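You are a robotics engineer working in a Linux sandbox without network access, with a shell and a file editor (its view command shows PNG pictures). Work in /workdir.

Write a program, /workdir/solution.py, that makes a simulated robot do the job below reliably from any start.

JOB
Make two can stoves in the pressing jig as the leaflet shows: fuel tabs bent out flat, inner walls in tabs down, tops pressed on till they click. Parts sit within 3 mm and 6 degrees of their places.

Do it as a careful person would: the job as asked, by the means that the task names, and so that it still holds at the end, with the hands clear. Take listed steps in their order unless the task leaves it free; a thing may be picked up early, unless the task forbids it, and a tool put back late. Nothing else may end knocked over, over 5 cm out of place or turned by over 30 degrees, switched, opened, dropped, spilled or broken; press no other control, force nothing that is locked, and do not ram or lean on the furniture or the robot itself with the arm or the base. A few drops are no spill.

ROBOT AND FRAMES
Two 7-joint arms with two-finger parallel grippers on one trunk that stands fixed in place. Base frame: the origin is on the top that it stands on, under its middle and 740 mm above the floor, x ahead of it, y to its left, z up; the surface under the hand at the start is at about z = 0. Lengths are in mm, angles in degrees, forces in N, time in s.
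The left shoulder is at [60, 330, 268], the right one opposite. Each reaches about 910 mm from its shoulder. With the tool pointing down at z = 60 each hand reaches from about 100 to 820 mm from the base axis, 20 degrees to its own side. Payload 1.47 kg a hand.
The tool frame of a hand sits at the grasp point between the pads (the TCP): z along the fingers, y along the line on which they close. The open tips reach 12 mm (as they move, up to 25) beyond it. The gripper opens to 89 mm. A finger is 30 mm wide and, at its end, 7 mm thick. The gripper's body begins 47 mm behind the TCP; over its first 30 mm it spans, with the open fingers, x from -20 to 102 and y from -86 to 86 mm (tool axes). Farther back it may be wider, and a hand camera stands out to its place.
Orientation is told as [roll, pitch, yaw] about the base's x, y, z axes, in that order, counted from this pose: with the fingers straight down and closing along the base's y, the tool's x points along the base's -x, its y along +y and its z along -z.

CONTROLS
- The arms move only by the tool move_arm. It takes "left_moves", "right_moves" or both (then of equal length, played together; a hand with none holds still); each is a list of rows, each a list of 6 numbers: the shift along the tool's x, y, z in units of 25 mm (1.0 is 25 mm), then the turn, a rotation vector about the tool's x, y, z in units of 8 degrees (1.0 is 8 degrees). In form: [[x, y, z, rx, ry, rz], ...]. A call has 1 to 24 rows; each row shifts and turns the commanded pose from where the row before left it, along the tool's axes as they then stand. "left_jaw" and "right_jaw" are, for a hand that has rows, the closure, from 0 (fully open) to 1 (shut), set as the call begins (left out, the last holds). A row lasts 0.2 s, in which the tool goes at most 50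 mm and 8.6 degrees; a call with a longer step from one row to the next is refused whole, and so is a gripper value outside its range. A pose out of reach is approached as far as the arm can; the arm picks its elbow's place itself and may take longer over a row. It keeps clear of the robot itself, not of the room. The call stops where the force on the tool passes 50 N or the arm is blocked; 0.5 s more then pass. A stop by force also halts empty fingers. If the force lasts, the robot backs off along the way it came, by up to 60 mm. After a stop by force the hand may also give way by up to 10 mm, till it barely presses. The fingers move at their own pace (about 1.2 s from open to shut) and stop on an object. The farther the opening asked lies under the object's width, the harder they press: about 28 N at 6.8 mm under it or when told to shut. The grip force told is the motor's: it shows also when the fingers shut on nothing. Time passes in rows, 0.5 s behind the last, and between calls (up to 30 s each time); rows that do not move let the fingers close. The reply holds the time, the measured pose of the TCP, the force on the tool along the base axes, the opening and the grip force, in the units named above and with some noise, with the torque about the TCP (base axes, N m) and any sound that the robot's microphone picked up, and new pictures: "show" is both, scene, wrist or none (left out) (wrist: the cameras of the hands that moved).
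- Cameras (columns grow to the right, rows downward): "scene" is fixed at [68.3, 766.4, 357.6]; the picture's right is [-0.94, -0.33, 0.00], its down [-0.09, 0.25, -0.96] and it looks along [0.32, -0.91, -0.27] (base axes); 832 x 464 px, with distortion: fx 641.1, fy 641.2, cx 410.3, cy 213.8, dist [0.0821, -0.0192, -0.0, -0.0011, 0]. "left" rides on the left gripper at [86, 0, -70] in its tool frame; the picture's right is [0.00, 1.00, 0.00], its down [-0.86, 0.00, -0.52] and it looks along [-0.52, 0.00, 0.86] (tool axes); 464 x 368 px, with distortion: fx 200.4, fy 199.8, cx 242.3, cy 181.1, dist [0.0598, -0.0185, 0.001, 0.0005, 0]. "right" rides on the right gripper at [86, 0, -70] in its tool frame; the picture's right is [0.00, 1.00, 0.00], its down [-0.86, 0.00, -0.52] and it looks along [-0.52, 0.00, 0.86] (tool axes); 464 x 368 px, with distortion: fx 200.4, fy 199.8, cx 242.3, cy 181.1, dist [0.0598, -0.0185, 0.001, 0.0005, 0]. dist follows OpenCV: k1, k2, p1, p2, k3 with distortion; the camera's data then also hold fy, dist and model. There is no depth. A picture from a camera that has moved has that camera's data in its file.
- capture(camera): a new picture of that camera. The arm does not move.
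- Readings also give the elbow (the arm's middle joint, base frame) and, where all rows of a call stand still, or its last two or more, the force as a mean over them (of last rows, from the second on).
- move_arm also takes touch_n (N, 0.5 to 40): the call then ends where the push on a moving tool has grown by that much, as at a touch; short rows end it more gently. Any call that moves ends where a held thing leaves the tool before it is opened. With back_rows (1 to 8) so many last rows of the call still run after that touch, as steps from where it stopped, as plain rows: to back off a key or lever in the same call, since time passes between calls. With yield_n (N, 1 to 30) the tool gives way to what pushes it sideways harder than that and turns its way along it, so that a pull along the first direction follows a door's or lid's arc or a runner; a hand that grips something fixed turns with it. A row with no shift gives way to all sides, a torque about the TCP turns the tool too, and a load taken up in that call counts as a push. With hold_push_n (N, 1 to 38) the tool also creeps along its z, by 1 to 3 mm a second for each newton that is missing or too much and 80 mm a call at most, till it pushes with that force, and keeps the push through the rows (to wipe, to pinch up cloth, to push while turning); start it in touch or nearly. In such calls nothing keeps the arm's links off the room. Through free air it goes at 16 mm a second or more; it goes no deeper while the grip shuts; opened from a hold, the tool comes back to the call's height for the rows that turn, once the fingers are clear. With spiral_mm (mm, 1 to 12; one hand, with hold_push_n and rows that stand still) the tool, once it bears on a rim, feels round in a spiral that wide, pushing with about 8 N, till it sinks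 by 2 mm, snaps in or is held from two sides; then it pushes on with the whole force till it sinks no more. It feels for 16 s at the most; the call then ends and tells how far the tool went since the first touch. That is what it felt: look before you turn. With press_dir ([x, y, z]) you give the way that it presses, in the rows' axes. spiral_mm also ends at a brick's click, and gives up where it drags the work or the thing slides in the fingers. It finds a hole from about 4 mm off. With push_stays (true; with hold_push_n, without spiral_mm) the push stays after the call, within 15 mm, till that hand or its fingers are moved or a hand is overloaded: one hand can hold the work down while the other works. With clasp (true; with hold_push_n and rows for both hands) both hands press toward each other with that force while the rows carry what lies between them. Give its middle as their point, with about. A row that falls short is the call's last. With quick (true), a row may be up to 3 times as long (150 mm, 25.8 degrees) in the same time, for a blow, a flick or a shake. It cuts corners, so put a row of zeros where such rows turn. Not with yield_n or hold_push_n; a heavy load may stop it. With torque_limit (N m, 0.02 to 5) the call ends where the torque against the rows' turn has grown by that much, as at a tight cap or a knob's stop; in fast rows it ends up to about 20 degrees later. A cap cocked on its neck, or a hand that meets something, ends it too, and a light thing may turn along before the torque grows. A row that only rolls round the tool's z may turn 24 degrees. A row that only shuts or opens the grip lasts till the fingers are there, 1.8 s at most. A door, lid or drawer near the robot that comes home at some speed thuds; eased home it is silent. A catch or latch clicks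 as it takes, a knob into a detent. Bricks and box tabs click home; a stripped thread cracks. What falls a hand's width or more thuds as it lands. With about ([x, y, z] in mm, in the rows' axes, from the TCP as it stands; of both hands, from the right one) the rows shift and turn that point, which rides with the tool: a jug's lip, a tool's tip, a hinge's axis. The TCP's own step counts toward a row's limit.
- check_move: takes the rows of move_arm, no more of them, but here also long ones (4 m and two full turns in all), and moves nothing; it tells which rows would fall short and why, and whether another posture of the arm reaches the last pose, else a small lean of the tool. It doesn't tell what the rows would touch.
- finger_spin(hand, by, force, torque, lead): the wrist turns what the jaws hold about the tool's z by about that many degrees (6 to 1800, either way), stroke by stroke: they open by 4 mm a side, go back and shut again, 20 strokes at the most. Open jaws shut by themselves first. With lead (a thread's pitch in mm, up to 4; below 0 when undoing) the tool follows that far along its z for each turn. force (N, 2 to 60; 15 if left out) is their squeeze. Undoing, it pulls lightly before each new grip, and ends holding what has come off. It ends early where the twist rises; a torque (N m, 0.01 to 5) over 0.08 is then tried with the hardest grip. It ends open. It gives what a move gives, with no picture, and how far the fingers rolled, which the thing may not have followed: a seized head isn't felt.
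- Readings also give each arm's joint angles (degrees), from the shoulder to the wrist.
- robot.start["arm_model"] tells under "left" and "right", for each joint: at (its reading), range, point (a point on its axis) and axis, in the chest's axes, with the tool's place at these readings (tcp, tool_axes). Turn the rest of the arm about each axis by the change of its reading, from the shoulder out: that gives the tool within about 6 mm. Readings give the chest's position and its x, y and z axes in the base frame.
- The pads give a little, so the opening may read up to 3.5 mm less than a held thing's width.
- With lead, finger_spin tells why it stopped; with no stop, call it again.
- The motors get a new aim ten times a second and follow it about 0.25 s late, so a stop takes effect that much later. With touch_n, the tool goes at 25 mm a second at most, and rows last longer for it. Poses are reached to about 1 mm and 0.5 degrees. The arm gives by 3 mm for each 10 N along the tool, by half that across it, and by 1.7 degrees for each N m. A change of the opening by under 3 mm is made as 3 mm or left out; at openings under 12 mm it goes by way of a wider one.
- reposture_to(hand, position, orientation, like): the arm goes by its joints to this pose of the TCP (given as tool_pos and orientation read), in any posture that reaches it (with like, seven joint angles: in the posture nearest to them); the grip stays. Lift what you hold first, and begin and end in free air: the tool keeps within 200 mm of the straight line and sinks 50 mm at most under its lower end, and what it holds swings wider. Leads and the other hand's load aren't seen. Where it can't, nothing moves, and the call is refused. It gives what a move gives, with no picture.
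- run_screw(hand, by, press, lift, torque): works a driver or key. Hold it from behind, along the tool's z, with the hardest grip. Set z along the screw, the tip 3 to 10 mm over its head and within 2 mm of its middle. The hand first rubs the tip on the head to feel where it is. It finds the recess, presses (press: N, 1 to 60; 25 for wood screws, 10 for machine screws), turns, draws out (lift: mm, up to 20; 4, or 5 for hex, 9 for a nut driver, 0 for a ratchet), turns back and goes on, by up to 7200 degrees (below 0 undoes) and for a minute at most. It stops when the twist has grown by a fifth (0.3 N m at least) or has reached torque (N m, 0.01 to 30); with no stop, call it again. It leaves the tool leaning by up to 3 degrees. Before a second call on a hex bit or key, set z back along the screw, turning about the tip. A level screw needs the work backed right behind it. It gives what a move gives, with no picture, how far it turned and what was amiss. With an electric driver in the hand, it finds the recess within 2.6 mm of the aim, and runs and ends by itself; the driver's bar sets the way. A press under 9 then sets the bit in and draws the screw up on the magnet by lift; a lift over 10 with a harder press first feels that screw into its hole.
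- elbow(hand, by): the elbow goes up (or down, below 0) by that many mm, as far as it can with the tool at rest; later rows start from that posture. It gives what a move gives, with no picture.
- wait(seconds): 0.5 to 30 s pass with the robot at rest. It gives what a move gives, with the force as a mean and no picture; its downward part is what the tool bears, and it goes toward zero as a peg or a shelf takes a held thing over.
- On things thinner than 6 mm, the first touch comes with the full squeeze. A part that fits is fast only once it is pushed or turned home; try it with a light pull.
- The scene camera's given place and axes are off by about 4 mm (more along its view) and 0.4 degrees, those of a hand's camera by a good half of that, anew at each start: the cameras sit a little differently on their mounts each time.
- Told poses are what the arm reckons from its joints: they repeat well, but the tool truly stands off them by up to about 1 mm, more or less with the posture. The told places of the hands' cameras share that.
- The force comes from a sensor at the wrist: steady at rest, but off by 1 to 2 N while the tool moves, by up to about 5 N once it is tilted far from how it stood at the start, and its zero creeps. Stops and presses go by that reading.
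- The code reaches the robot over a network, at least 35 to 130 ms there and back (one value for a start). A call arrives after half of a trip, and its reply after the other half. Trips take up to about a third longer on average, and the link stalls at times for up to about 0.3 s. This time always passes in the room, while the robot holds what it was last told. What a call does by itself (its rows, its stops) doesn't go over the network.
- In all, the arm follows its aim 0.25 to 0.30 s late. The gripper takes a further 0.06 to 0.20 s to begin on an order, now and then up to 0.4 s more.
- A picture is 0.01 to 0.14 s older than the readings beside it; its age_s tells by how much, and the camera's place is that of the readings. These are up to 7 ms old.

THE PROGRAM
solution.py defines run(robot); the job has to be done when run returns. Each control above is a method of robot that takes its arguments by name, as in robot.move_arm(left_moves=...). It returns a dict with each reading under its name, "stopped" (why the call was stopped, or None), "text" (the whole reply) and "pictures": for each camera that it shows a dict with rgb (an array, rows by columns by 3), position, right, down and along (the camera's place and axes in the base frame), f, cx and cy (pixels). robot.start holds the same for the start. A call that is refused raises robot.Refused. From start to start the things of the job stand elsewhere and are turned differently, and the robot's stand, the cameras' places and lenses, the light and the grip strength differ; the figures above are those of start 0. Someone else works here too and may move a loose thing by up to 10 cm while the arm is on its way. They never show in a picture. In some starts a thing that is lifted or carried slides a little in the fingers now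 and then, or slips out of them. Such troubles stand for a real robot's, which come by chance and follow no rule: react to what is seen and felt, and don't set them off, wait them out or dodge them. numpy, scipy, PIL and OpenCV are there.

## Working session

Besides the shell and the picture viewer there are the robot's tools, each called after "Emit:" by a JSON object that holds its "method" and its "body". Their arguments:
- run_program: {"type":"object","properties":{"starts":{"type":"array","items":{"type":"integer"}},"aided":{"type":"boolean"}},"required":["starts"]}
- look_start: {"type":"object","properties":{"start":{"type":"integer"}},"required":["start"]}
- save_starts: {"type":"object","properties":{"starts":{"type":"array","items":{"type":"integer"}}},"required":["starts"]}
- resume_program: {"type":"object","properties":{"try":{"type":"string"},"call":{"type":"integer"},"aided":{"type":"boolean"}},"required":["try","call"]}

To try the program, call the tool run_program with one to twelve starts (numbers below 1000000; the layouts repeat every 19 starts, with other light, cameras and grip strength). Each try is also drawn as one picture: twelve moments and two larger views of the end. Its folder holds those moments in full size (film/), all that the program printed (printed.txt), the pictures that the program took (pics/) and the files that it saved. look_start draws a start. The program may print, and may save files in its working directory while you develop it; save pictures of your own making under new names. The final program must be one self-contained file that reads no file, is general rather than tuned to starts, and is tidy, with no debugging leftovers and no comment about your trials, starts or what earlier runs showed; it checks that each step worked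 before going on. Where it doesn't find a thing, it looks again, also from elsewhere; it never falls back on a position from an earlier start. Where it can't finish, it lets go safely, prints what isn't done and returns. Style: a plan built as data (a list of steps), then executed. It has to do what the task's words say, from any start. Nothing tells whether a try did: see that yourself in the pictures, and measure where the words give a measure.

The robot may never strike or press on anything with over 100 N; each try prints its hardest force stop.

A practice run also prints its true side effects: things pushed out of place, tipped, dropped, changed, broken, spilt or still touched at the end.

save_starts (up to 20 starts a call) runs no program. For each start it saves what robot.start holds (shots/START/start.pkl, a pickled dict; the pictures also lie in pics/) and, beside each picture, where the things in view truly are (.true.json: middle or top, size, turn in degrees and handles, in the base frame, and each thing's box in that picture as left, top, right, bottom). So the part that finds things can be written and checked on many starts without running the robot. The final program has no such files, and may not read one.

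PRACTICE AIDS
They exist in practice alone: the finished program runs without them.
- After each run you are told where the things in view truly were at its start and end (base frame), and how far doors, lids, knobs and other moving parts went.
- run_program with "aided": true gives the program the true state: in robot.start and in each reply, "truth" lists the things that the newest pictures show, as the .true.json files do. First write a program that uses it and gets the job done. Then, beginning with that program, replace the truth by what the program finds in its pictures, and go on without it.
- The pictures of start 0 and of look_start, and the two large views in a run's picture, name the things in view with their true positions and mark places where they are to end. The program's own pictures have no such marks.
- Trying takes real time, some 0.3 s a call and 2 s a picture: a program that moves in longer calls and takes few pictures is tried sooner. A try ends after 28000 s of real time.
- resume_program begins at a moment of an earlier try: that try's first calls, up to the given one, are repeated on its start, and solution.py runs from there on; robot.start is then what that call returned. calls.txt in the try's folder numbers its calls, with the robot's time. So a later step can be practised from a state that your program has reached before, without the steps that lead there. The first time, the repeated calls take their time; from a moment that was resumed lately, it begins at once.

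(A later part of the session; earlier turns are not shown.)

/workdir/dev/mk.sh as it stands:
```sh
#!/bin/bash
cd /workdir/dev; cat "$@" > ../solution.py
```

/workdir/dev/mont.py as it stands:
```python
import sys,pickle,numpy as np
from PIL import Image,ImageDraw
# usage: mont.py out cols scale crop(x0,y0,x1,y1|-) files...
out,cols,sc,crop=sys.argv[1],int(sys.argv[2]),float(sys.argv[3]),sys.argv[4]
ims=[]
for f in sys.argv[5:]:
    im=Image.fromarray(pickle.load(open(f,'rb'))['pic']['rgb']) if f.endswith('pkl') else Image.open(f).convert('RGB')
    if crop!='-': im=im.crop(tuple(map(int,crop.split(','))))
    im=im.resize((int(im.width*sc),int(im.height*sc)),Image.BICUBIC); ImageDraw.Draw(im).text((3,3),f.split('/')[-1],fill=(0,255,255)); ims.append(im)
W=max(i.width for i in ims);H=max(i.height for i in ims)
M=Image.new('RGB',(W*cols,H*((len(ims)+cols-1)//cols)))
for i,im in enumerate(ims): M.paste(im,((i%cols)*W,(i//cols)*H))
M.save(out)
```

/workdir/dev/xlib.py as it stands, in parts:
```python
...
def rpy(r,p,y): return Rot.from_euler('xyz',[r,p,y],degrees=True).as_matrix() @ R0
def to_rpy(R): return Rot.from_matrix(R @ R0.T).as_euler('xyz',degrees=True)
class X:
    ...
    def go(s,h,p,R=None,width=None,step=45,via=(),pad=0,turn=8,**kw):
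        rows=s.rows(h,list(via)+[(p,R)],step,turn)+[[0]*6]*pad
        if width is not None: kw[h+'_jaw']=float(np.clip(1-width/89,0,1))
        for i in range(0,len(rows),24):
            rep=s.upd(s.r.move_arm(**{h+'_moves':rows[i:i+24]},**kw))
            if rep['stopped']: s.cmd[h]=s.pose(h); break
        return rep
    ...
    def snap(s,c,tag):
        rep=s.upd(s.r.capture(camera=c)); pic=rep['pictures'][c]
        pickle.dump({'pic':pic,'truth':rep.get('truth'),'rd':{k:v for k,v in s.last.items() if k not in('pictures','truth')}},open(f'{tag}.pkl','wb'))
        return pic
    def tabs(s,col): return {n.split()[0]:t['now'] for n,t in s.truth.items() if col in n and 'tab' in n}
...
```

```bash
cd /workdir/runs/; cat $(ls -d */ | tail -1)printed.txt
```

```text
w0 right 6.5 [333.8, -106.0, 63.4] [0.3, 0.1, 89.5] F [0.3, -0.2, 0.4] M [-0.01, 0.02, 0.0] w 0.0 22.3 stopped in row 10 (right hand): the force on the tool changed by as much as was asked; the commanded pose now lies on the row's line, as far along as the tool got 
clock: 6.5
left_tool_pos: [381.1, 88.5, 321.3]
left_orientation: [0.0, 0.0, 0.0]
left_contact_force: [0.1, 0.1, 0.0]
left_moment: [-0.01, 0.01, 0.0]
left_width: 88.7
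left_finger_force: 0.1
left_joint angles: [48.1, -15.3, -9.7, 117.2, -2.6, 77.9, -140.7]
left_elbow: [47.9, 356.0, 564.0]
right_tool_p
  still right 8.0 [333.9, -105.9, 63.4] [0.3, 0.1, 89.5] F [-0.1, 0.1, 0.0] M [-0.01, -0.02, 0.0] w 0.0 21.4 None 
  -2 right 9.4 [333.9, -105.9, 63.4] [0.2, 0.0, 89.5] F [-0.7, -0.8, 4.7] M [-0.05, 0.01, 0.02] w 0.0 22.3 None 
  -2 right 10.8 [333.9, -105.9, 63.4] [0.2, 0.0, 89.5] F [-1.8, -2.1, 9.3] M [-0.05, 0.03, -0.02] w 0.0 21.1 None 
  +14 right 12.2 [333.9, -106.1, 73.4] [0.3, 0.1, 89.4] F [-0.2, -0.1, -0.2] M [0.01, -0.03, 0.0] w 0.0 21.9 None 
w15 right 16.5 [335.6, -105.7, 64.2] [0.2, 0.1, 89.4] F [0.2, 0.1, 0.5] M [-0.03, -0.01, 0.0] w 14.8 0.2 stopped in row 10 (right hand): the force on the tool changed by as much as was asked; the commanded pose now lies on the row's line, as far along as the tool got 
w30 right 20.8 [334.4, -105.6, 63.9] [0.2, 0.2, 89.8] F [-0.1, -0.4, 0.5] M [0.02, -0.02, 0.0] w 30.1 0.1 stopped in row 11 (right hand): the force on the tool changed by as much as was asked; the commanded pose now lies on the row's line, as far along as the tool got 
w43 right 25.1 [335.0, -106.7, 62.7] [0.2, 0.3, 89.3] F [0.0, -0.5, 0.8] M [0.02, -0.03, -0.01] w 43.2 0.2 stopped in row 11 (right hand): the force on the tool changed by as much as was asked; the commanded pose now lies on the row's line, as far along as the tool got 
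w57 right 29.7 [334.6, -105.7, 60.6] [0.0, 0.2, 89.4] F [-0.3, -0.2, 0.4] M [0.0, -0.04, 0.01] w 57.2 0.2 stopped in row 12 (right hand): the force on the tool changed by as much as was asked; the commanded pose now lies on the row's line, as far along as the tool got 
w70 right 34.8 [334.4, -106.5, 58.2] [0.4, 0.4, 88.9] F [-0.7, -0.2, 1.3] M [-0.03, -0.05, -0.01] w 70.0 0.1 stopped in row 14 (right hand): the force on the tool changed by as much as was asked; the commanded pose now lies on the row's line, as far along as the tool got 
w89 right 40.4 [333.8, -105.1, 51.1] [0.0, 0.1, 89.3] F [0.2, 0.0, 0.4] M [0.05, 0.03, 0.02] w 88.7 0.2 stopped in row 17 (right hand): the force on the tool changed by as much as was asked; the commanded pose now lies on the row's line, as far along as the tool got 
 right 41.3 [335.0, -105.2, 90.6] [0.0, 0.0, 89.3] F [0.3, -0.1, -0.1] M [0.02, 0.03, 0.0] w 88.7 0.0 None 
 right 45.1 [335.5, -169.9, 80.3] [-0.2, 0.3, -0.2] F [0.4, -0.3, -0.1] M [0.04, 0.06, 0.01] w 0.0 22.8 None 
well right 48.0 [335.1, -170.3, 53.3] [-0.2, 0.3, -0.1] F [0.1, -0.3, 0.1] M [0.05, 0.02, 0.01] w 0.0 22.8 stopped in row 12 (right hand): the force on the tool changed by as much as was asked; the commanded pose now lies on the row's line, as far along as the tool got 
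 right 49.0 [334.7, -170.3, 99.9] [-0.1, 0.2, -0.2] F [0.0, -0.3, 0.0] M [0.04, 0.0, 0.01] w 0.0 22.8 None 
 right 51.2 [265.2, -295.0, 79.0] [0.1, 0.2, 0.0] F [0.0, 0.0, 0.5] M [0.0, 0.0, 0.0] w 0.0 22.1 None 
post right 53.9 [265.2, -295.2, 53.4] [0.1, 0.2, 0.0] F [-0.4, 0.1, 0.8] M [-0.04, -0.01, 0.0] w 0.0 23.1 stopped in row 11 (right hand): the force on the tool changed by as much as was asked; the commanded pose now lies on the row's line, as far along as the tool got 
 right 55.0 [264.9, -294.9, 99.9] [0.1, 0.0, 0.0] F [0.5, -0.3, -0.1] M [0.05, 0.06, 0.0] w 0.0 23.2 None 
bottom inside right 62.0 [441.7, -251.0, 42.8] [0.1, 0.1, 0.0] F [0.2, -0.2, 0.3] M [0.01, 0.06, 0.01] w 0.0 21.9 stopped in row 12 (right hand): the force on the tool changed by as much as was asked; the commanded pose now lies on the row's line, as far along as the tool got 
top lid right 69.9 [334.5, -405.8, 64.1] [0.1, 0.2, -0.1] F [-0.3, -0.1, 1.4] M [0.0, 0.0, 0.0] w 0.0 22.4 stopped in row 7 (right hand): the force on the tool changed by as much as was asked; the commanded pose now lies on the row's line, as far along as the tool got 
top right 75.8 [335.2, -403.8, 37.6] [0.1, 0.2, 0.0] F [0.2, -0.1, -0.2] M [0.01, 0.04, 0.01] w 74.9 0.1 None 
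  ask 58 right 78.2 [335.2, -403.8, 37.8] [-0.4, 0.0, 0.0] F [0.1, -0.4, 0.0] M [0.05, 0.01, 0.01] w 58.0 0.0 None 
  ask 54 right 80.8 [335.2, -403.8, 37.9] [-0.4, 0.0, 0.0] F [0.2, -0.2, 0.4] M [0.03, 0.02, 0.01] w 56.9 18.5 None 
  ask 50 right 82.8 [335.2, -403.8, 37.9] [-0.4, 0.0, 0.0] F [0.3, -0.3, 0.5] M [0.05, 0.04, 0.01] w 56.9 17.8 None 
  ask 45 right 85.5 [335.2, -403.8, 37.9] [-0.4, 0.0, 0.0] F [0.2, -0.1, 0.1] M [0.0, 0.04, 0.01] w 56.9 27.2 None 
bottom right 91.6 [440.9, -250.7, 42.3] [0.0, -0.1, -0.1] F [0.4, -0.2, -0.1] M [0.02, 0.05, 0.01] w 74.9 0.0 None 
  ask 61 right 94.0 [440.4, -249.8, 42.1] [0.0, -0.1, 0.0] F [0.5, -0.3, -0.2] M [0.06, 0.07, 0.01] w 60.8 0.1 None 
  ask 57 right 96.6 [440.4, -249.8, 42.2] [0.0, -0.1, 0.0] F [0.5, -0.2, 0.4] M [0.04, 0.08, 0.01] w 59.6 17.5 None 
  ask 53 right 98.7 [440.4, -249.8, 42.2] [0.0, -0.1, 0.0] F [0.3, -0.3, 0.1] M [0.05, 0.04, 0.01] w 59.6 17.8 None 
  ask 48 right 101.2 [440.4, -249.8, 42.2] [0.0, -0.1, 0.0] F [0.3, -0.3, 0.2] M [0.04, 0.06, 0.01] w 59.2 27.4 None 
wall right 107.2 [264.6, -295.0, 49.5] [0.0, 0.0, 0.0] F [0.4, 0.0, 0.2] M [0.0, 0.07, 0.0] w 75.2 0.0 None 
  ask 44 right 109.8 [264.5, -294.8, 49.3] [0.0, -0.1, 0.0] F [0.2, 0.0, 0.0] M [-0.01, 0.03, 0.0] w 44.8 1.4 None 
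  ask 40 right 112.6 [264.5, -294.8, 49.5] [0.0, -0.1, 0.0] F [0.3, 0.1, 0.2] M [-0.02, 0.07, 0.0] w 42.8 16.3 None 
  ask 36 right 114.7 [264.5, -294.8, 49.5] [0.0, -0.1, 0.0] F [0.4, 0.3, 0.2] M [-0.04, 0.08, 0.0] w 42.8 16.7 None 
  ask 31 right 117.2 [264.5, -294.8, 49.6] [0.0, -0.1, 0.0] F [0.2, 0.0, 0.1] M [0.0, 0.06, 0.0] w 42.8 26.5 None 
```

```bash
cd /workdir/dev && cat >> xlib.py <<'EOF'
def tip(w): return float(np.interp(w,[0,15,30,43,57,70,89],[24.5,25.1,24.9,23.7,21.6,18.9,12.1]))
def U(a): return np.array([math.cos(math.radians(a)),math.sin(math.radians(a)),0])
def Z(z): return np.array([0,0,z],float)
def short(x,h,tag=''):
    l=x.last; print(tag,l[h+'_tool_pos'],l[h+'_orientation'],'F',l[h+'_contact_force'],'w',l[h+'_width'],l[h+'_finger_force'],(l.get('stopped') or '')[:60],[s for s in l['text'].split('\n') if 'sound' in s or 'click' in s or 'thud' in s])
def tr(x,name):
    t=x.truth.get(name); return t and (t['centre'],t['yaw'],t['tilt'])
EOF
cat > e3.py <<'EOF'
def run(robot):
    x=X(robot); h='right'
    c=np.array([265,-295,0.]); W=36
    x.go(h,c+Z(110),rpy(0,0,0),width=W)
    for k,(a,zt,out) in enumerate([(-8.6,40.5,32),(111.4,41.5,32),(231.4,40,36)]):
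        yaw=(a+90)%180-90; R=rpy(0,0,yaw)
        side=R[:,1]*(W/2+3.5)
        P=lambda r,z: c+U(a)*(r-15)+side+Z(z+tip(W))
        x.go(h,P(15,60),R,pad=1); x.go(h,P(15,zt),step=8,pad=1); short(x,h,'in')
        x.snap(h,f'b{k}_0')
        for j,r in enumerate(np.linspace(20,out,4)):
            x.go(h,P(r,zt),step=2,pad=2); short(x,h,f' r{r:.0f}'); x.snap(h,f'b{k}_{j+1}'); print('    ',tr(x,'yellow inner wall'),x.tabs('yellow'))
        x.go(h,P(out,65),step=5)
        x.go(h,c+[86,0,85],rpy(0,0,0)); x.snap(h,f'b{k}_5'); print(tr(x,'yellow inner wall'),x.tabs('yellow'))
    print('.'*1500)
EOF
./mk.sh xlib.py e3.py; cat > last.sh <<'EOF'
#!/bin/bash
ls -d /workdir/runs/*/ | tail -1
EOF
chmod +x last.sh
```

```text
(no output)
```

Emit:
{"method": "run_program", "body": {"starts": [1], "aided": true}}

```text
start 1: the program ran to its end; ended at 45 s after 43 calls; force stops 0; side effects: none; picture: runs/005_start1/film.png
truly, at the start (base frame, mm): green can bottom middle [441.0, -251.0, 23.0], turned -166.0 degrees; green inner wall middle [265.0, 85.0, 27.0], turned 90.0 degrees; yellow can bottom middle [439.0, -84.0, 23.0], turned -2.0 degrees; yellow inner wall middle [265.0, -295.0, 27.0], turned 90.0 degrees; green can top middle [345.0, 169.0, 27.0], turned 165.0 degrees; yellow can top middle [335.0, -405.0, 27.0], turned -90.0 degrees; three dot green fuel tab middle [257.0, 105.0, 42.0], turned to 25.0 degrees (shut 0.0, open 90.0); one dot green fuel tab middle [251.0, 68.0, 42.0], turned to 25.0 degrees (shut 0.0, open 90.0); one dot yellow fuel tab middle [252.0, -312.0, 42.0], turned to 25.0 degrees (shut 0.0, open 90.0); pressing jig middle [335.0, -105.0, 24.0], turned -90.0 degrees; stove leaflet middle [611.0, -79.0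, 133.0], turned -91.0 degrees; stove making board middle [335.0, -105.0, 15.0], turned -90.0 degrees
truly, at the end (base frame, mm): green can bottom middle [439.0, -250.0, 23.0], turned -166.0 degrees; green inner wall middle [263.0, 86.0, 27.0], turned 90.0 degrees; yellow can bottom middle [437.0, -83.0, 23.0], turned -2.0 degrees; yellow inner wall middle [263.0, -294.0, 27.0], turned 93.0 degrees; green can top middle [344.0, 170.0, 27.0], turned 165.0 degrees; yellow can top middle [333.0, -404.0, 27.0], turned -90.0 degrees; two dot yellow fuel tab middle [285.0, -296.0, 42.0], turned to 25.2 degrees (shut 0.0, open 90.0); three dot yellow fuel tab middle [254.0, -273.0, 42.0], turned to 32.5 degrees (shut 0.0, open 90.0); one dot yellow fuel tab middle [249.0, -313.0, 40.0], turned to 75.8 degrees (shut 0.0, open 90.0); pressing jig middle [333.0, -104.0, 24.0], turned -90.0 degrees; stove making board middle [333.0, -104.0, 15.0], turned -90.0 degrees; three dot green fuel tab middle [255.0, 106.0, 42.0], turned to 25.0 degrees (shut 0.0, open 90.0); one dot green fuel tab middle [250.0, 69.0, 42.0], turned to 25.0 degrees (shut 0.0, open 90.0); stove leaflet middle [611.0, -79.0, 133.0], turned -91.0 degrees; green camp t-shirt middle [596.0, -535.0, 35.0], its own corners (two of the hem, then the upper outer ends) [[677.0, -539.0, 2.0], [601.0, -558.0, 1.0], [580.0, -436.0, 1.0], [657.0, -608.0, 3.0]], the middle of its top edge [504.0, -482.0, 2.0], 17% lying open
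truly, parts that move: three dot green fuel tab turns from 0 (shut) to 90 (open) degrees: 25 at the start, 25 to 25 on the way, 25 at the end; one dot green fuel tab turns from 0 (shut) to 90 (open) degrees: 25 at the start, 25 to 25 on the way, 25 at the end; one dot yellow fuel tab turns from 0 (shut) to 90 (open) degrees: 25 at the start, 25 to 75.8 on the way, 75.8 at the end; three dot yellow fuel tab turns from 0 (shut) to 90 (open) degrees: 25 at the start, 25 to 32.5 on the way, 32.5 at the end; two dot yellow fuel tab turns from 0 (shut) to 90 (open) degrees: 25 at the start, 25 to 25.2 on the way, 25.2 at the end
6.6] [0.2, -0.3, -68.3] F [1.9, -4.1, 1.7] w 36.0 0.1  []
     ([264.0, -289.0, 31.0], 87.0, 10) {'one': 25.0, 'three': 32.4, 'two': 25.2}
([265.0, -290.0, 27.0], 91.0, 0) {'one': 25.0, 'three': 32.5, 'two': 25.2}
in [247.8, -281.4, 64.1] [0.2, 0.1, 51.4] F [0.5, -0.1, 0.2] w 36.0 0.0  []
 r20 [245.2, -284.2, 64.6] [0.2, -0.3, 51.5] F [2.6, 3.1, 0.0] w 36.0 0.1  []
     ([265.0, -292.0, 28.0], 90.0, 1) {'one': 25.0, 'three': 32.5, 'two': 25.2}
 r25 [243.1, -287.6, 64.8] [0.2, -0.5, 51.7] F [4.3, 6.3, 1.5] w 36.0 0.2  []
     ([263.0, -294.0, 29.0], 91.0, 4) {'one': 25.1, 'three': 32.5, 'two': 25.2}
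 r31 [238.0, -293.9, 64.5] [0.1, 0.2, 51.4] F [-0.3, -0.1, 2.5] w 36.0 0.1  []
     ([261.0, -296.0, 30.0], 92.0, 10) {'one': 69.2, 'three': 32.5, 'two': 25.2}
 r36 [234.5, -298.2, 63.7] [0.2, 0.1, 51.4] F [0.2, 0.0, 0.0] w 36.0 0.1  []
     ([261.0, -296.0, 31.0], 92.0, 11) {'one': 75.8, 'three': 32.5, 'two': 25.2}
([263.0, -294.0, 27.0], 93.0, 0) {'one': 75.8, 'three': 32.5, 'two': 25.2}
............................................................................................................................................................................................................................................................................................................................................................................................................................................................................................................................................................................................................................................................................................................................................................................................................................................................................................................................................................................................................................................................................................................................................................................................................................................................................................................................................................................................................................................................................................................................................................
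```

```bash
cd $(/workdir/dev/last.sh); grep -v '^\.\.\.' printed.txt; python3 ../../dev/mont.py ../../pics/t.png 6 1.8 150,60,330,260 b?_?.pkl
```

```text
in [268.3, -274.2, 65.2] [0.0, -0.2, -8.5] F [0.0, 0.2, -0.3] w 36.0 0.0  []
 r20 [273.1, -274.4, 65.0] [-0.1, -0.2, -8.4] F [-0.1, -0.1, -0.4] w 36.0 0.0  []
     ([265.0, -295.0, 27.0], 90.0, 0) {'one': 25.0, 'three': 25.0, 'two': 25.0}
 r24 [275.9, -275.1, 64.9] [-0.1, 0.1, -8.6] F [-2.7, 1.2, 1.2] w 36.0 0.1  []
     ([266.0, -295.0, 27.0], 90.0, 1) {'one': 25.0, 'three': 25.0, 'two': 25.0}
 r28 [277.9, -275.6, 64.6] [-0.2, 0.4, -8.7] F [-6.9, 1.3, 3.1] w 36.0 0.2  []
     ([267.0, -295.0, 28.0], 90.0, 4) {'one': 25.0, 'three': 25.0, 'two': 25.1}
 r32 [282.6, -275.9, 64.4] [-0.2, 0.3, -8.6] F [-5.9, 1.6, 2.7] w 36.0 0.4  []
     ([271.0, -296.0, 30.0], 90.0, 10) {'one': 25.0, 'three': 25.0, 'two': 25.1}
([270.0, -295.0, 27.0], 89.0, 0) {'one': 25.0, 'three': 25.0, 'two': 25.2}
in [284.8, -287.2, 66.1] [0.1, -0.1, -68.5] F [0.1, -0.1, -0.3] w 36.0 0.0  []
 r20 [282.1, -282.7, 65.7] [0.1, -0.1, -68.4] F [0.6, -0.8, 0.1] w 36.0 0.1  []
     ([268.0, -294.0, 30.0], 87.0, 8) {'one': 25.0, 'three': 25.0, 'two': 25.2}
 r24 [282.7, -280.0, 66.4] [0.2, -0.3, -68.3] F [2.3, -4.4, 1.6] w 36.0 0.0  []
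     ([268.0, -294.0, 30.0], 85.0, 9) {'one': 25.0, 'three': 25.0, 'two': 25.2}
 r28 [282.3, -276.7, 66.2] [0.1, -0.6, -68.1] F [3.1, -8.1, 1.2] w 36.4 0.3  []
     ([267.0, -292.0, 30.0], 84.0, 10) {'one': 25.0, 'three': 25.0, 'two': 25.2}
 r32 [279.8, -271.7, 66.6] [0.2, -0.3, -68.3] F [1.9, -4.1, 1.7] w 36.0 0.1  []
     ([264.0, -289.0, 31.0], 87.0, 10) {'one': 25.0, 'three': 32.4, 'two': 25.2}
([265.0, -290.0, 27.0], 91.0, 0) {'one': 25.0, 'three': 32.5, 'two': 25.2}
in [247.8, -281.4, 64.1] [0.2, 0.1, 51.4] F [0.5, -0.1, 0.2] w 36.0 0.0  []
 r20 [245.2, -284.2, 64.6] [0.2, -0.3, 51.5] F [2.6, 3.1, 0.0] w 36.0 0.1  []
     ([265.0, -292.0, 28.0], 90.0, 1) {'one': 25.0, 'three': 32.5, 'two': 25.2}
 r25 [243.1, -287.6, 64.8] [0.2, -0.5, 51.7] F [4.3, 6.3, 1.5] w 36.0 0.2  []
     ([263.0, -294.0, 29.0], 91.0, 4) {'one': 25.1, 'three': 32.5, 'two': 25.2}
 r31 [238.0, -293.9, 64.5] [0.1, 0.2, 51.4] F [-0.3, -0.1, 2.5] w 36.0 0.1  []
     ([261.0, -296.0, 30.0], 92.0, 10) {'one': 69.2, 'three': 32.5, 'two': 25.2}
 r36 [234.5, -298.2, 63.7] [0.2, 0.1, 51.4] F [0.2, 0.0, 0.0] w 36.0 0.1  []
     ([261.0, -296.0, 31.0], 92.0, 11) {'one': 75.8, 'three': 32.5, 'two': 25.2}
([263.0, -294.0, 27.0], 93.0, 0) {'one': 75.8, 'three': 32.5, 'two': 25.2}
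```

View /workdir/pics/t.png

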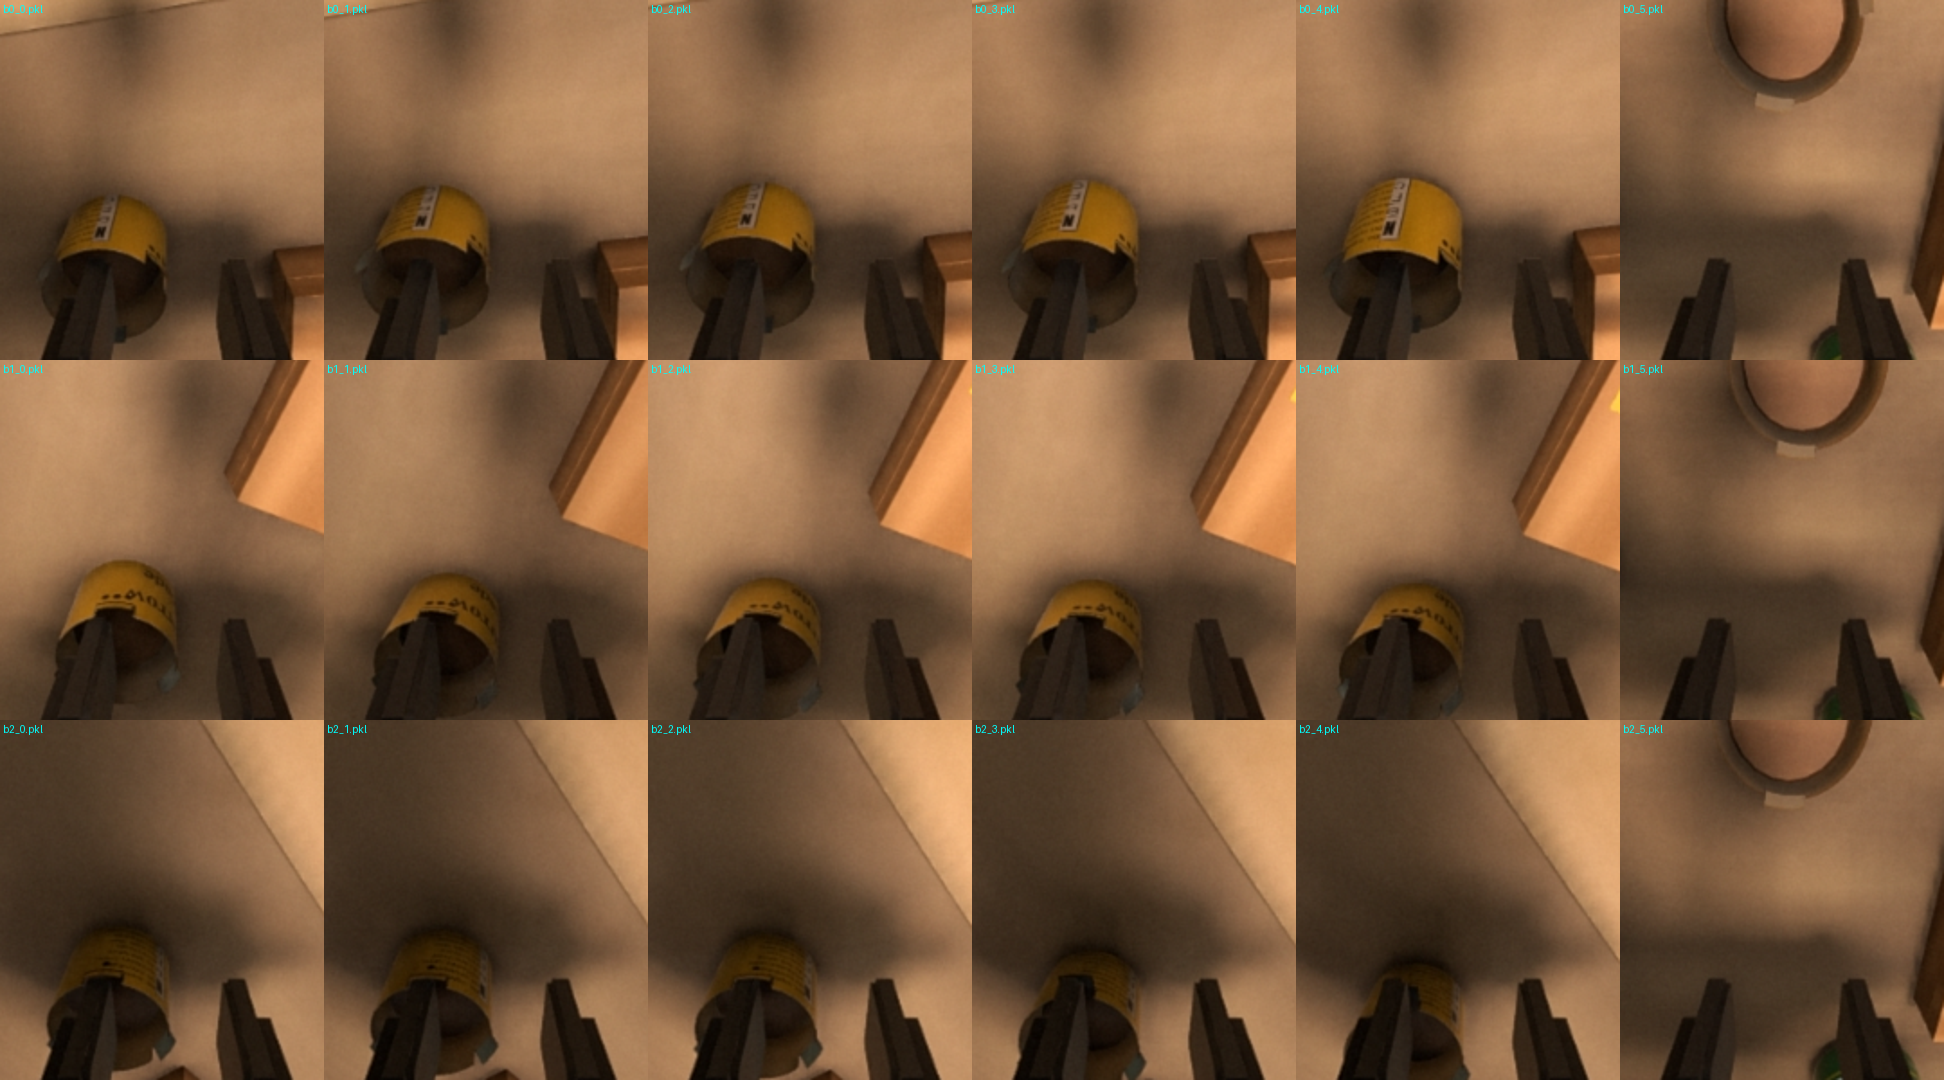

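```bash
cd /workdir/dev && cat > e4.py <<'EOF'
def run(robot):
    x=X(robot)
    for h,col,c,var in [('right','yellow',np.array([265,-295,0.]),[(19,0),(18,3),(20,2)]),('left','green',np.array([265,85,0.]),[(17,0),(21,0),(19,4)])]:
        x.go(h,c+Z(110),rpy(0,0,0),width=0)
        for k,(a,(r0,out)) in enumerate(zip([-8.6,111.4,231.4],var)):
            yaw=(a+45+45)%90-45; R=rpy(0,0,yaw); u=U(a)
            corner=-np.sign(R[:,0]@u)*15*R[:,0]-np.sign(R[:,1]@u)*7*R[:,1]
            P=lambda r,z: c+u*r-corner+Z(z+24.5)
            x.go(h,P(r0,58),R,pad=1); x.go(h,P(r0,47),step=5,pad=1); print('--',col,a,r0,out)
            for j,z in enumerate([44,42,40,38,36]):
                x.go(h,P(r0+out*min(1,j/3),z),step=1,pad=2); short(x,h,f' z{z:.0f}'); x.snap(h,f'b{col[0]}{k}_{j}'); print('    ',tr(x,col+' inner wall'),x.tabs(col))
            x.go(h,P(r0+out,60),step=5)
            x.go(h,c+[60,0,85],rpy(0,0,0)); x.snap(h,f'b{col[0]}{k}_5'); print(tr(x,col+' inner wall'),x.tabs(col))
        x.go(h,c+[60,0,250])
    print('.'*1500)
EOF
./mk.sh xlib.py e4.py
```

```text
(no output)
```

Emit:
{"method": "run_program", "body": {"starts": [1], "aided": true}}

```text
start 1: the program ran to its end; ended at 90 s after 94 calls; force stops 0; side effects: none; picture: runs/006_start1/film.png
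truly, at the start (base frame, mm): green can bottom middle [441.0, -251.0, 23.0], turned -166.0 degrees; green inner wall middle [265.0, 85.0, 27.0], turned 90.0 degrees; yellow can bottom middle [439.0, -84.0, 23.0], turned -2.0 degrees; yellow inner wall middle [265.0, -295.0, 27.0], turned 90.0 degrees; green can top middle [345.0, 169.0, 27.0], turned 165.0 degrees; yellow can top middle [335.0, -405.0, 27.0], turned -90.0 degrees; three dot green fuel tab middle [257.0, 105.0, 42.0], turned to 25.0 degrees (shut 0.0, open 90.0); one dot green fuel tab middle [251.0, 68.0, 42.0], turned to 25.0 degrees (shut 0.0, open 90.0); one dot yellow fuel tab middle [252.0, -312.0, 42.0], turned to 25.0 degrees (shut 0.0, open 90.0); pressing jig middle [335.0, -105.0, 24.0], turned -90.0 degrees; stove leaflet middle [611.0, -79.0, 133.0], turned -91.0 degrees; stove making board middle [335.0, -105.0, 15.0], turned -90.0 degrees
truly, at the end (base frame, mm): green can bottom middle [441.0, -251.0, 23.0], turned -166.0 degrees; green inner wall middle [266.0, 86.0, 27.0], turned 88.0 degrees; yellow can bottom middle [439.0, -84.0, 23.0], turned -2.0 degrees; yellow inner wall middle [265.0, -296.0, 27.0], turned 90.0 degrees; green can top middle [345.0, 169.0, 27.0], turned 165.0 degrees; yellow can top middle [335.0, -405.0, 27.0], turned -90.0 degrees; two dot green fuel tab middle [287.0, 82.0, 42.0], turned to 25.2 degrees (shut 0.0, open 90.0); three dot green fuel tab middle [259.0, 106.0, 42.0], turned to 25.2 degrees (shut 0.0, open 90.0); one dot green fuel tab middle [252.0, 69.0, 42.0], turned to 25.1 degrees (shut 0.0, open 90.0); two dot yellow fuel tab middle [288.0, -299.0, 39.0], turned to 97.8 degrees (shut 0.0, open 90.0); one dot yellow fuel tab middle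 [251.0, -313.0, 42.0], turned to 25.0 degrees (shut 0.0, open 90.0); three dot yellow fuel tab middle [256.0, -274.0, 39.0], turned to 95.2 degrees (shut 0.0, open 90.0); pressing jig middle [335.0, -105.0, 24.0], turned -90.0 degrees; stove making board middle [335.0, -105.0, 15.0], turned -90.0 degrees; stove leaflet middle [611.0, -79.0, 133.0], turned -91.0 degrees; green camp t-shirt middle [596.0, -535.0, 35.0], its own corners (two of the hem, then the upper outer ends) [[677.0, -539.0, 2.0], [601.0, -558.0, 1.0], [580.0, -436.0, 1.0], [657.0, -608.0, 3.0]], the middle of its top edge [504.0, -482.0, 2.0], 17% lying open
truly, parts that move: three dot green fuel tab turns from 0 (shut) to 90 (open) degrees: 25 at the start, 25 to 25.2 on the way, 25.2 at the end; one dot green fuel tab turns from 0 (shut) to 90 (open) degrees: 25 at the start, 25 to 25.1 on the way, 25.1 at the end; one dot yellow fuel tab turns from 0 (shut) to 90 (open) degrees: 25 at the start, 25 to 25 on the way, 25 at the end; two dot yellow fuel tab turns from 0 (shut) to 90 (open) degrees: 25 at the start, 25 to 97.8 on the way, 97.8 at the end; three dot yellow fuel tab turns from 0 (shut) to 90 (open) degrees: 25 at the start, 25 to 95.2 on the way, 95.2 at the end; two dot green fuel tab turns from 0 (shut) to 90 (open) degrees: 25 at the start, 25 to 25.2 on the way, 25.2 at the end
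], 88.0, 0) {'three': 25.0, 'one': 25.0, 'two': 25.2}
([265.0, 85.0, 27.0], 88.0, 0) {'three': 25.2, 'one': 25.0, 'two': 25.2}
-- green 231.4 19 4
 z44 [238.8, 61.2, 68.6] [0.2, -0.1, 6.5] F [0.1, -0.4, 0.8] w 0.0 22.2  []
     ([265.0, 85.0, 27.0], 88.0, 0) {'three': 25.2, 'one': 25.0, 'two': 25.2}
 z42 [238.1, 60.1, 68.1] [0.1, -0.2, 6.4] F [-0.2, -0.6, 3.5] w 0.0 22.1  []
     ([264.0, 85.0, 28.0], 88.0, 2) {'three': 25.2, 'one': 25.0, 'two': 25.2}
 z40 [238.0, 58.6, 67.3] [0.0, -0.3, 6.4] F [-0.9, -0.8, 5.9] w 0.0 22.5  []
     ([265.0, 84.0, 29.0], 88.0, 6) {'three': 25.2, 'one': 25.0, 'two': 25.2}
 z38 [237.4, 56.6, 66.7] [-0.1, -0.3, 6.4] F [-1.5, -1.6, 8.0] w 0.0 22.6  []
     ([265.0, 83.0, 30.0], 88.0, 10) {'three': 25.2, 'one': 25.0, 'two': 25.2}
 z36 [237.9, 55.4, 66.1] [-0.3, -0.5, 6.4] F [-2.4, -2.3, 11.6] w 0.0 22.7  []
     ([265.0, 83.0, 30.0], 90.0, 12) {'three': 25.2, 'one': 25.0, 'two': 25.2}
([266.0, 86.0, 27.0], 88.0, 0) {'three': 25.2, 'one': 25.1, 'two': 25.2}
.........................................................................................................................................................................................................................................................................................................................................................................................................................................................................................................................................................................................................................................................................................................................................................................................................................................................................................................................................................................................................................................................................................................................................................................................................................................................................................................................................................................................................................................................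...................................................................................................
```

```bash
cd $(/workdir/dev/last.sh); grep -v '^\.\.\.' printed.txt | sed 's/ w 0.0.*//' | tr -d "'" ; python3 ../../dev/mont.py ../../pics/t.png 6 1.6 150,50,330,250 b??_[245].pkl
```

```text
-- yellow -8.6 19 0
 z44 [300.7, -294.6, 68.7] [0.1, 0.1, 36.4] F [0.1, 0.0, 1.7]
     ([265.0, -295.0, 27.0], 90.0, 0) {one: 25.0, two: 25.0, three: 25.0}
 z42 [300.4, -294.8, 68.4] [0.1, 0.1, 36.4] F [0.3, 0.3, 4.9]
     ([265.0, -295.0, 27.0], 90.0, 0) {one: 25.0, two: 25.0, three: 25.0}
 z40 [301.6, -295.0, 67.8] [0.0, 0.1, 36.3] F [1.1, -0.5, 7.7]
     ([265.0, -295.0, 28.0], 90.0, 3) {one: 25.0, two: 25.1, three: 25.0}
 z38 [300.9, -294.8, 64.1] [0.0, 0.0, 36.4] F [1.3, 0.2, 2.8]
     ([264.0, -295.0, 27.0], 90.0, 0) {one: 25.0, two: 86.5, three: 25.0}
 z36 [300.9, -294.5, 62.5] [-0.1, 0.1, 36.3] F [1.5, -0.6, 4.9]
     ([264.0, -295.0, 27.0], 90.0, 0) {one: 25.0, two: 97.8, three: 25.0}
([264.0, -295.0, 27.0], 90.0, 0) {one: 25.0, two: 97.8, three: 25.0}
-- yellow 111.4 18 3
 z44 [247.2, -265.6, 69.0] [-0.1, -0.2, -23.5] F [0.1, -0.1, 0.2]
     ([264.0, -295.0, 27.0], 90.0, 0) {one: 25.0, two: 97.8, three: 25.0}
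 z42 [247.8, -264.3, 68.1] [0.0, -0.3, -23.5] F [-0.7, 0.3, 4.6]
     ([264.0, -294.0, 28.0], 89.0, 2) {one: 25.0, two: 97.8, three: 25.0}
 z40 [248.0, -263.2, 67.7] [0.2, -0.6, -23.5] F [-1.2, 0.9, 10.1]
     ([265.0, -293.0, 28.0], 89.0, 4) {one: 25.0, two: 97.8, three: 25.0}
 z38 [247.1, -263.1, 64.2] [0.1, -0.5, -23.4] F [0.3, 1.1, 4.4]
     ([265.0, -295.0, 27.0], 90.0, 1) {one: 25.0, two: 97.8, three: 25.0}
 z36 [247.5, -262.8, 62.6] [0.1, -0.4, -23.5] F [-0.6, 1.1, 6.0]
     ([265.0, -295.0, 27.0], 89.0, 2) {one: 25.0, two: 97.8, three: 25.0}
([265.0, -296.0, 27.0], 90.0, 0) {one: 25.0, two: 97.8, three: 95.2}
-- yellow 231.4 20 2
 z44 [240.1, -319.1, 81.1] [-0.3, -0.1, 6.3] F [0.2, -0.4, 0.2]
     ([265.0, -296.0, 27.0], 90.0, 0) {one: 25.0, two: 97.8, three: 95.2}
 z42 [240.1, -319.1, 81.1] [-0.3, -0.1, 6.3] F [0.2, -0.4, 0.2]
     ([265.0, -296.0, 27.0], 90.0, 0) {one: 25.0, two: 97.8, three: 95.2}
 z40 [240.1, -319.1, 81.1] [-0.3, -0.1, 6.3] F [0.2, -0.6, 0.2]
     ([265.0, -296.0, 27.0], 90.0, 0) {one: 25.0, two: 97.8, three: 95.2}
 z38 [240.1, -319.1, 81.1] [-0.3, -0.1, 6.3] F [0.1, -0.3, 0.1]
     ([265.0, -296.0, 27.0], 90.0, 0) {one: 25.0, two: 97.8, three: 95.2}
 z36 [240.1, -319.1, 81.1] [-0.3, -0.1, 6.3] F [0.3, -0.4, 0.1]
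     ([265.0, -296.0, 27.0], 90.0, 0) {one: 25.0, two: 97.8, three: 95.2}
([265.0, -296.0, 27.0], 90.0, 0) {one: 25.0, two: 97.8, three: 95.2}
-- green -8.6 17 0
 z44 [297.8, 85.6, 68.9] [0.2, 0.0, 36.1] F [0.4, -0.3, 1.1]
     ([265.0, 85.0, 27.0], 90.0, 0) {three: 25.0, one: 25.0, two: 25.0}
 z42 [298.4, 85.2, 68.6] [0.2, 0.0, 36.1] F [0.4, 0.3, 4.2]
     ([265.0, 85.0, 28.0], 90.0, 2) {three: 25.0, one: 25.0, two: 25.0}
 z40 [299.8, 84.3, 68.3] [-0.3, 0.1, 36.2] F [1.1, 0.7, 7.8]
     ([266.0, 84.0, 29.0], 90.0, 5) {three: 25.0, one: 25.0, two: 25.0}
 z38 [300.1, 84.2, 68.1] [-0.4, 0.1, 36.2] F [1.2, 0.3, 9.4]
     ([266.0, 84.0, 29.0], 90.0, 6) {three: 25.0, one: 25.0, two: 25.1}
 z36 [301.0, 83.2, 67.6] [-0.6, 0.1, 36.2] F [2.4, 0.7, 13.0]
     ([266.0, 84.0, 30.0], 88.0, 8) {three: 25.0, one: 25.0, two: 25.1}
([264.0, 86.0, 27.0], 88.0, 0) {three: 25.0, one: 25.0, two: 25.2}
-- green 111.4 21 0
 z44 [246.5, 117.2, 68.7] [0.0, 0.0, -23.6] F [0.1, 0.0, 0.9]
     ([264.0, 86.0, 27.0], 88.0, 1) {three: 25.0, one: 25.0, two: 25.2}
 z42 [246.7, 116.8, 68.0] [-0.1, -0.1, -23.6] F [-1.1, 0.9, 4.6]
     ([264.0, 86.0, 27.0], 88.0, 0) {three: 25.0, one: 25.0, two: 25.2}
 z40 [246.8, 116.8, 67.8] [-0.2, -0.2, -23.6] F [-1.7, 0.5, 7.2]
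     ([265.0, 86.0, 27.0], 88.0, 0) {three: 25.0, one: 25.0, two: 25.2}
 z38 [246.8, 116.6, 67.5] [-0.1, -0.4, -23.5] F [-1.3, 3.4, 12.6]
     ([265.0, 85.0, 27.0], 88.0, 0) {three: 25.0, one: 25.0, two: 25.2}
 z36 [247.1, 116.2, 67.3] [-0.1, -0.6, -23.5] F [-3.1, 5.1, 17.8]
     ([265.0, 85.0, 27.0], 88.0, 0) {three: 25.0, one: 25.0, two: 25.2}
([265.0, 85.0, 27.0], 88.0, 0) {three: 25.2, one: 25.0, two: 25.2}
-- green 231.4 19 4
 z44 [238.8, 61.2, 68.6] [0.2, -0.1, 6.5] F [0.1, -0.4, 0.8]
     ([265.0, 85.0, 27.0], 88.0, 0) {three: 25.2, one: 25.0, two: 25.2}
 z42 [238.1, 60.1, 68.1] [0.1, -0.2, 6.4] F [-0.2, -0.6, 3.5]
     ([264.0, 85.0, 28.0], 88.0, 2) {three: 25.2, one: 25.0, two: 25.2}
 z40 [238.0, 58.6, 67.3] [0.0, -0.3, 6.4] F [-0.9, -0.8, 5.9]
     ([265.0, 84.0, 29.0], 88.0, 6) {three: 25.2, one: 25.0, two: 25.2}
 z38 [237.4, 56.6, 66.7] [-0.1, -0.3, 6.4] F [-1.5, -1.6, 8.0]
     ([265.0, 83.0, 30.0], 88.0, 10) {three: 25.2, one: 25.0, two: 25.2}
 z36 [237.9, 55.4, 66.1] [-0.3, -0.5, 6.4] F [-2.4, -2.3, 11.6]
     ([265.0, 83.0, 30.0], 90.0, 12) {three: 25.2, one: 25.0, two: 25.2}
([266.0, 86.0, 27.0], 88.0, 0) {three: 25.2, one: 25.1, two: 25.2}
```

View /workdir/pics/t.png

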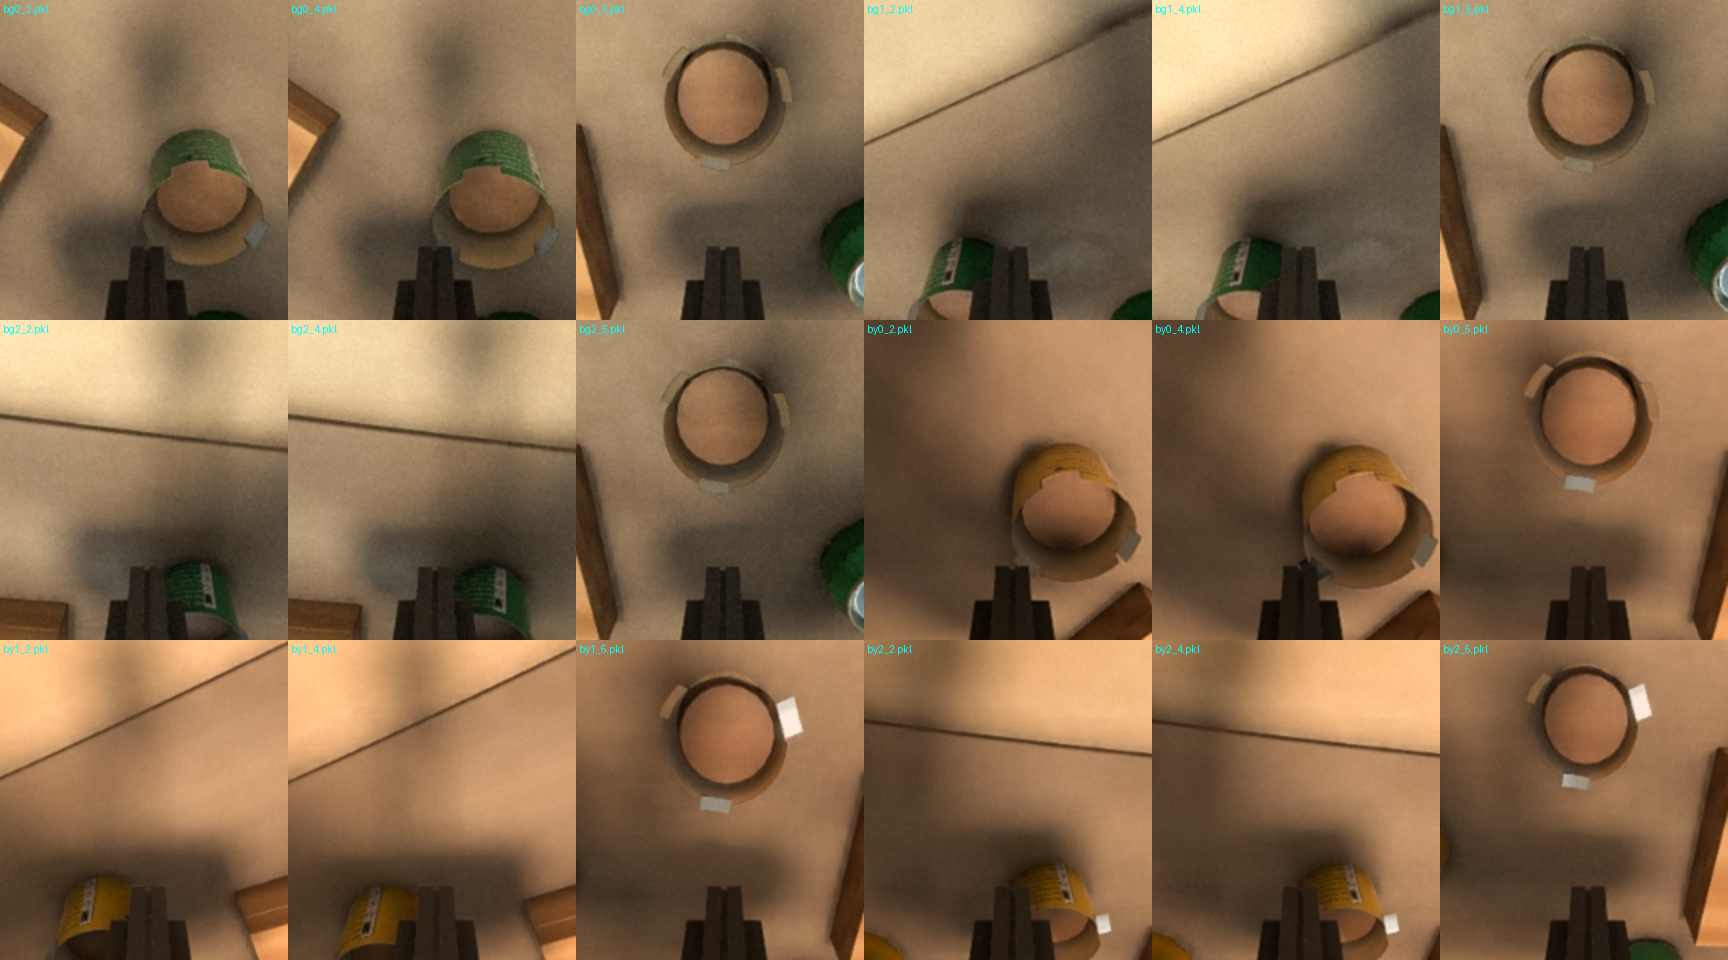

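```bash
cd /workdir/dev
cat > e5.py <<'EOF'
def run(robot):
    x=X(robot); h='right'
    def chk(h,p,R,show=False):
        p0,R0_=x.cmd[h]; q=np.array(p,float); top=np.array([q[0],q[1],200.])
        rv=Rot.from_matrix(R0_.T@R).as_rotvec()
        rows=[list(R0_.T@(top-p0)/25)+list(np.degrees(rv)/8), list(R.T@(q-top)/25)+[0,0,0]]
        rep=robot.check_move(**{h+'_moves':[[float(v) for v in r] for r in rows]})
        print(h,p,to_rpy(R).round(),rep['text'][:420], list(rep.keys()) if show else '')
    chk(h,[260,-319,60],rpy(0,0,0),True)
    for p in [[240,-319,60],[194,-329,55],[170,-256,55],[125,-198,55],[125,84,55],[125,186,55]]:
        for yaw in [0,90,180]:
            chk(h,p,rpy(0,0,yaw*0.999))
    for p in [[194,-329,55],[170,-256,55],[125,-198,55],[215,-345,55]]:
        for yaw in [0,-90,90]:
            chk('left',p,rpy(0,0,yaw))
    print('.'*1500)
EOF
./mk.sh xlib.py e5.py
```

```text
(no output)
```

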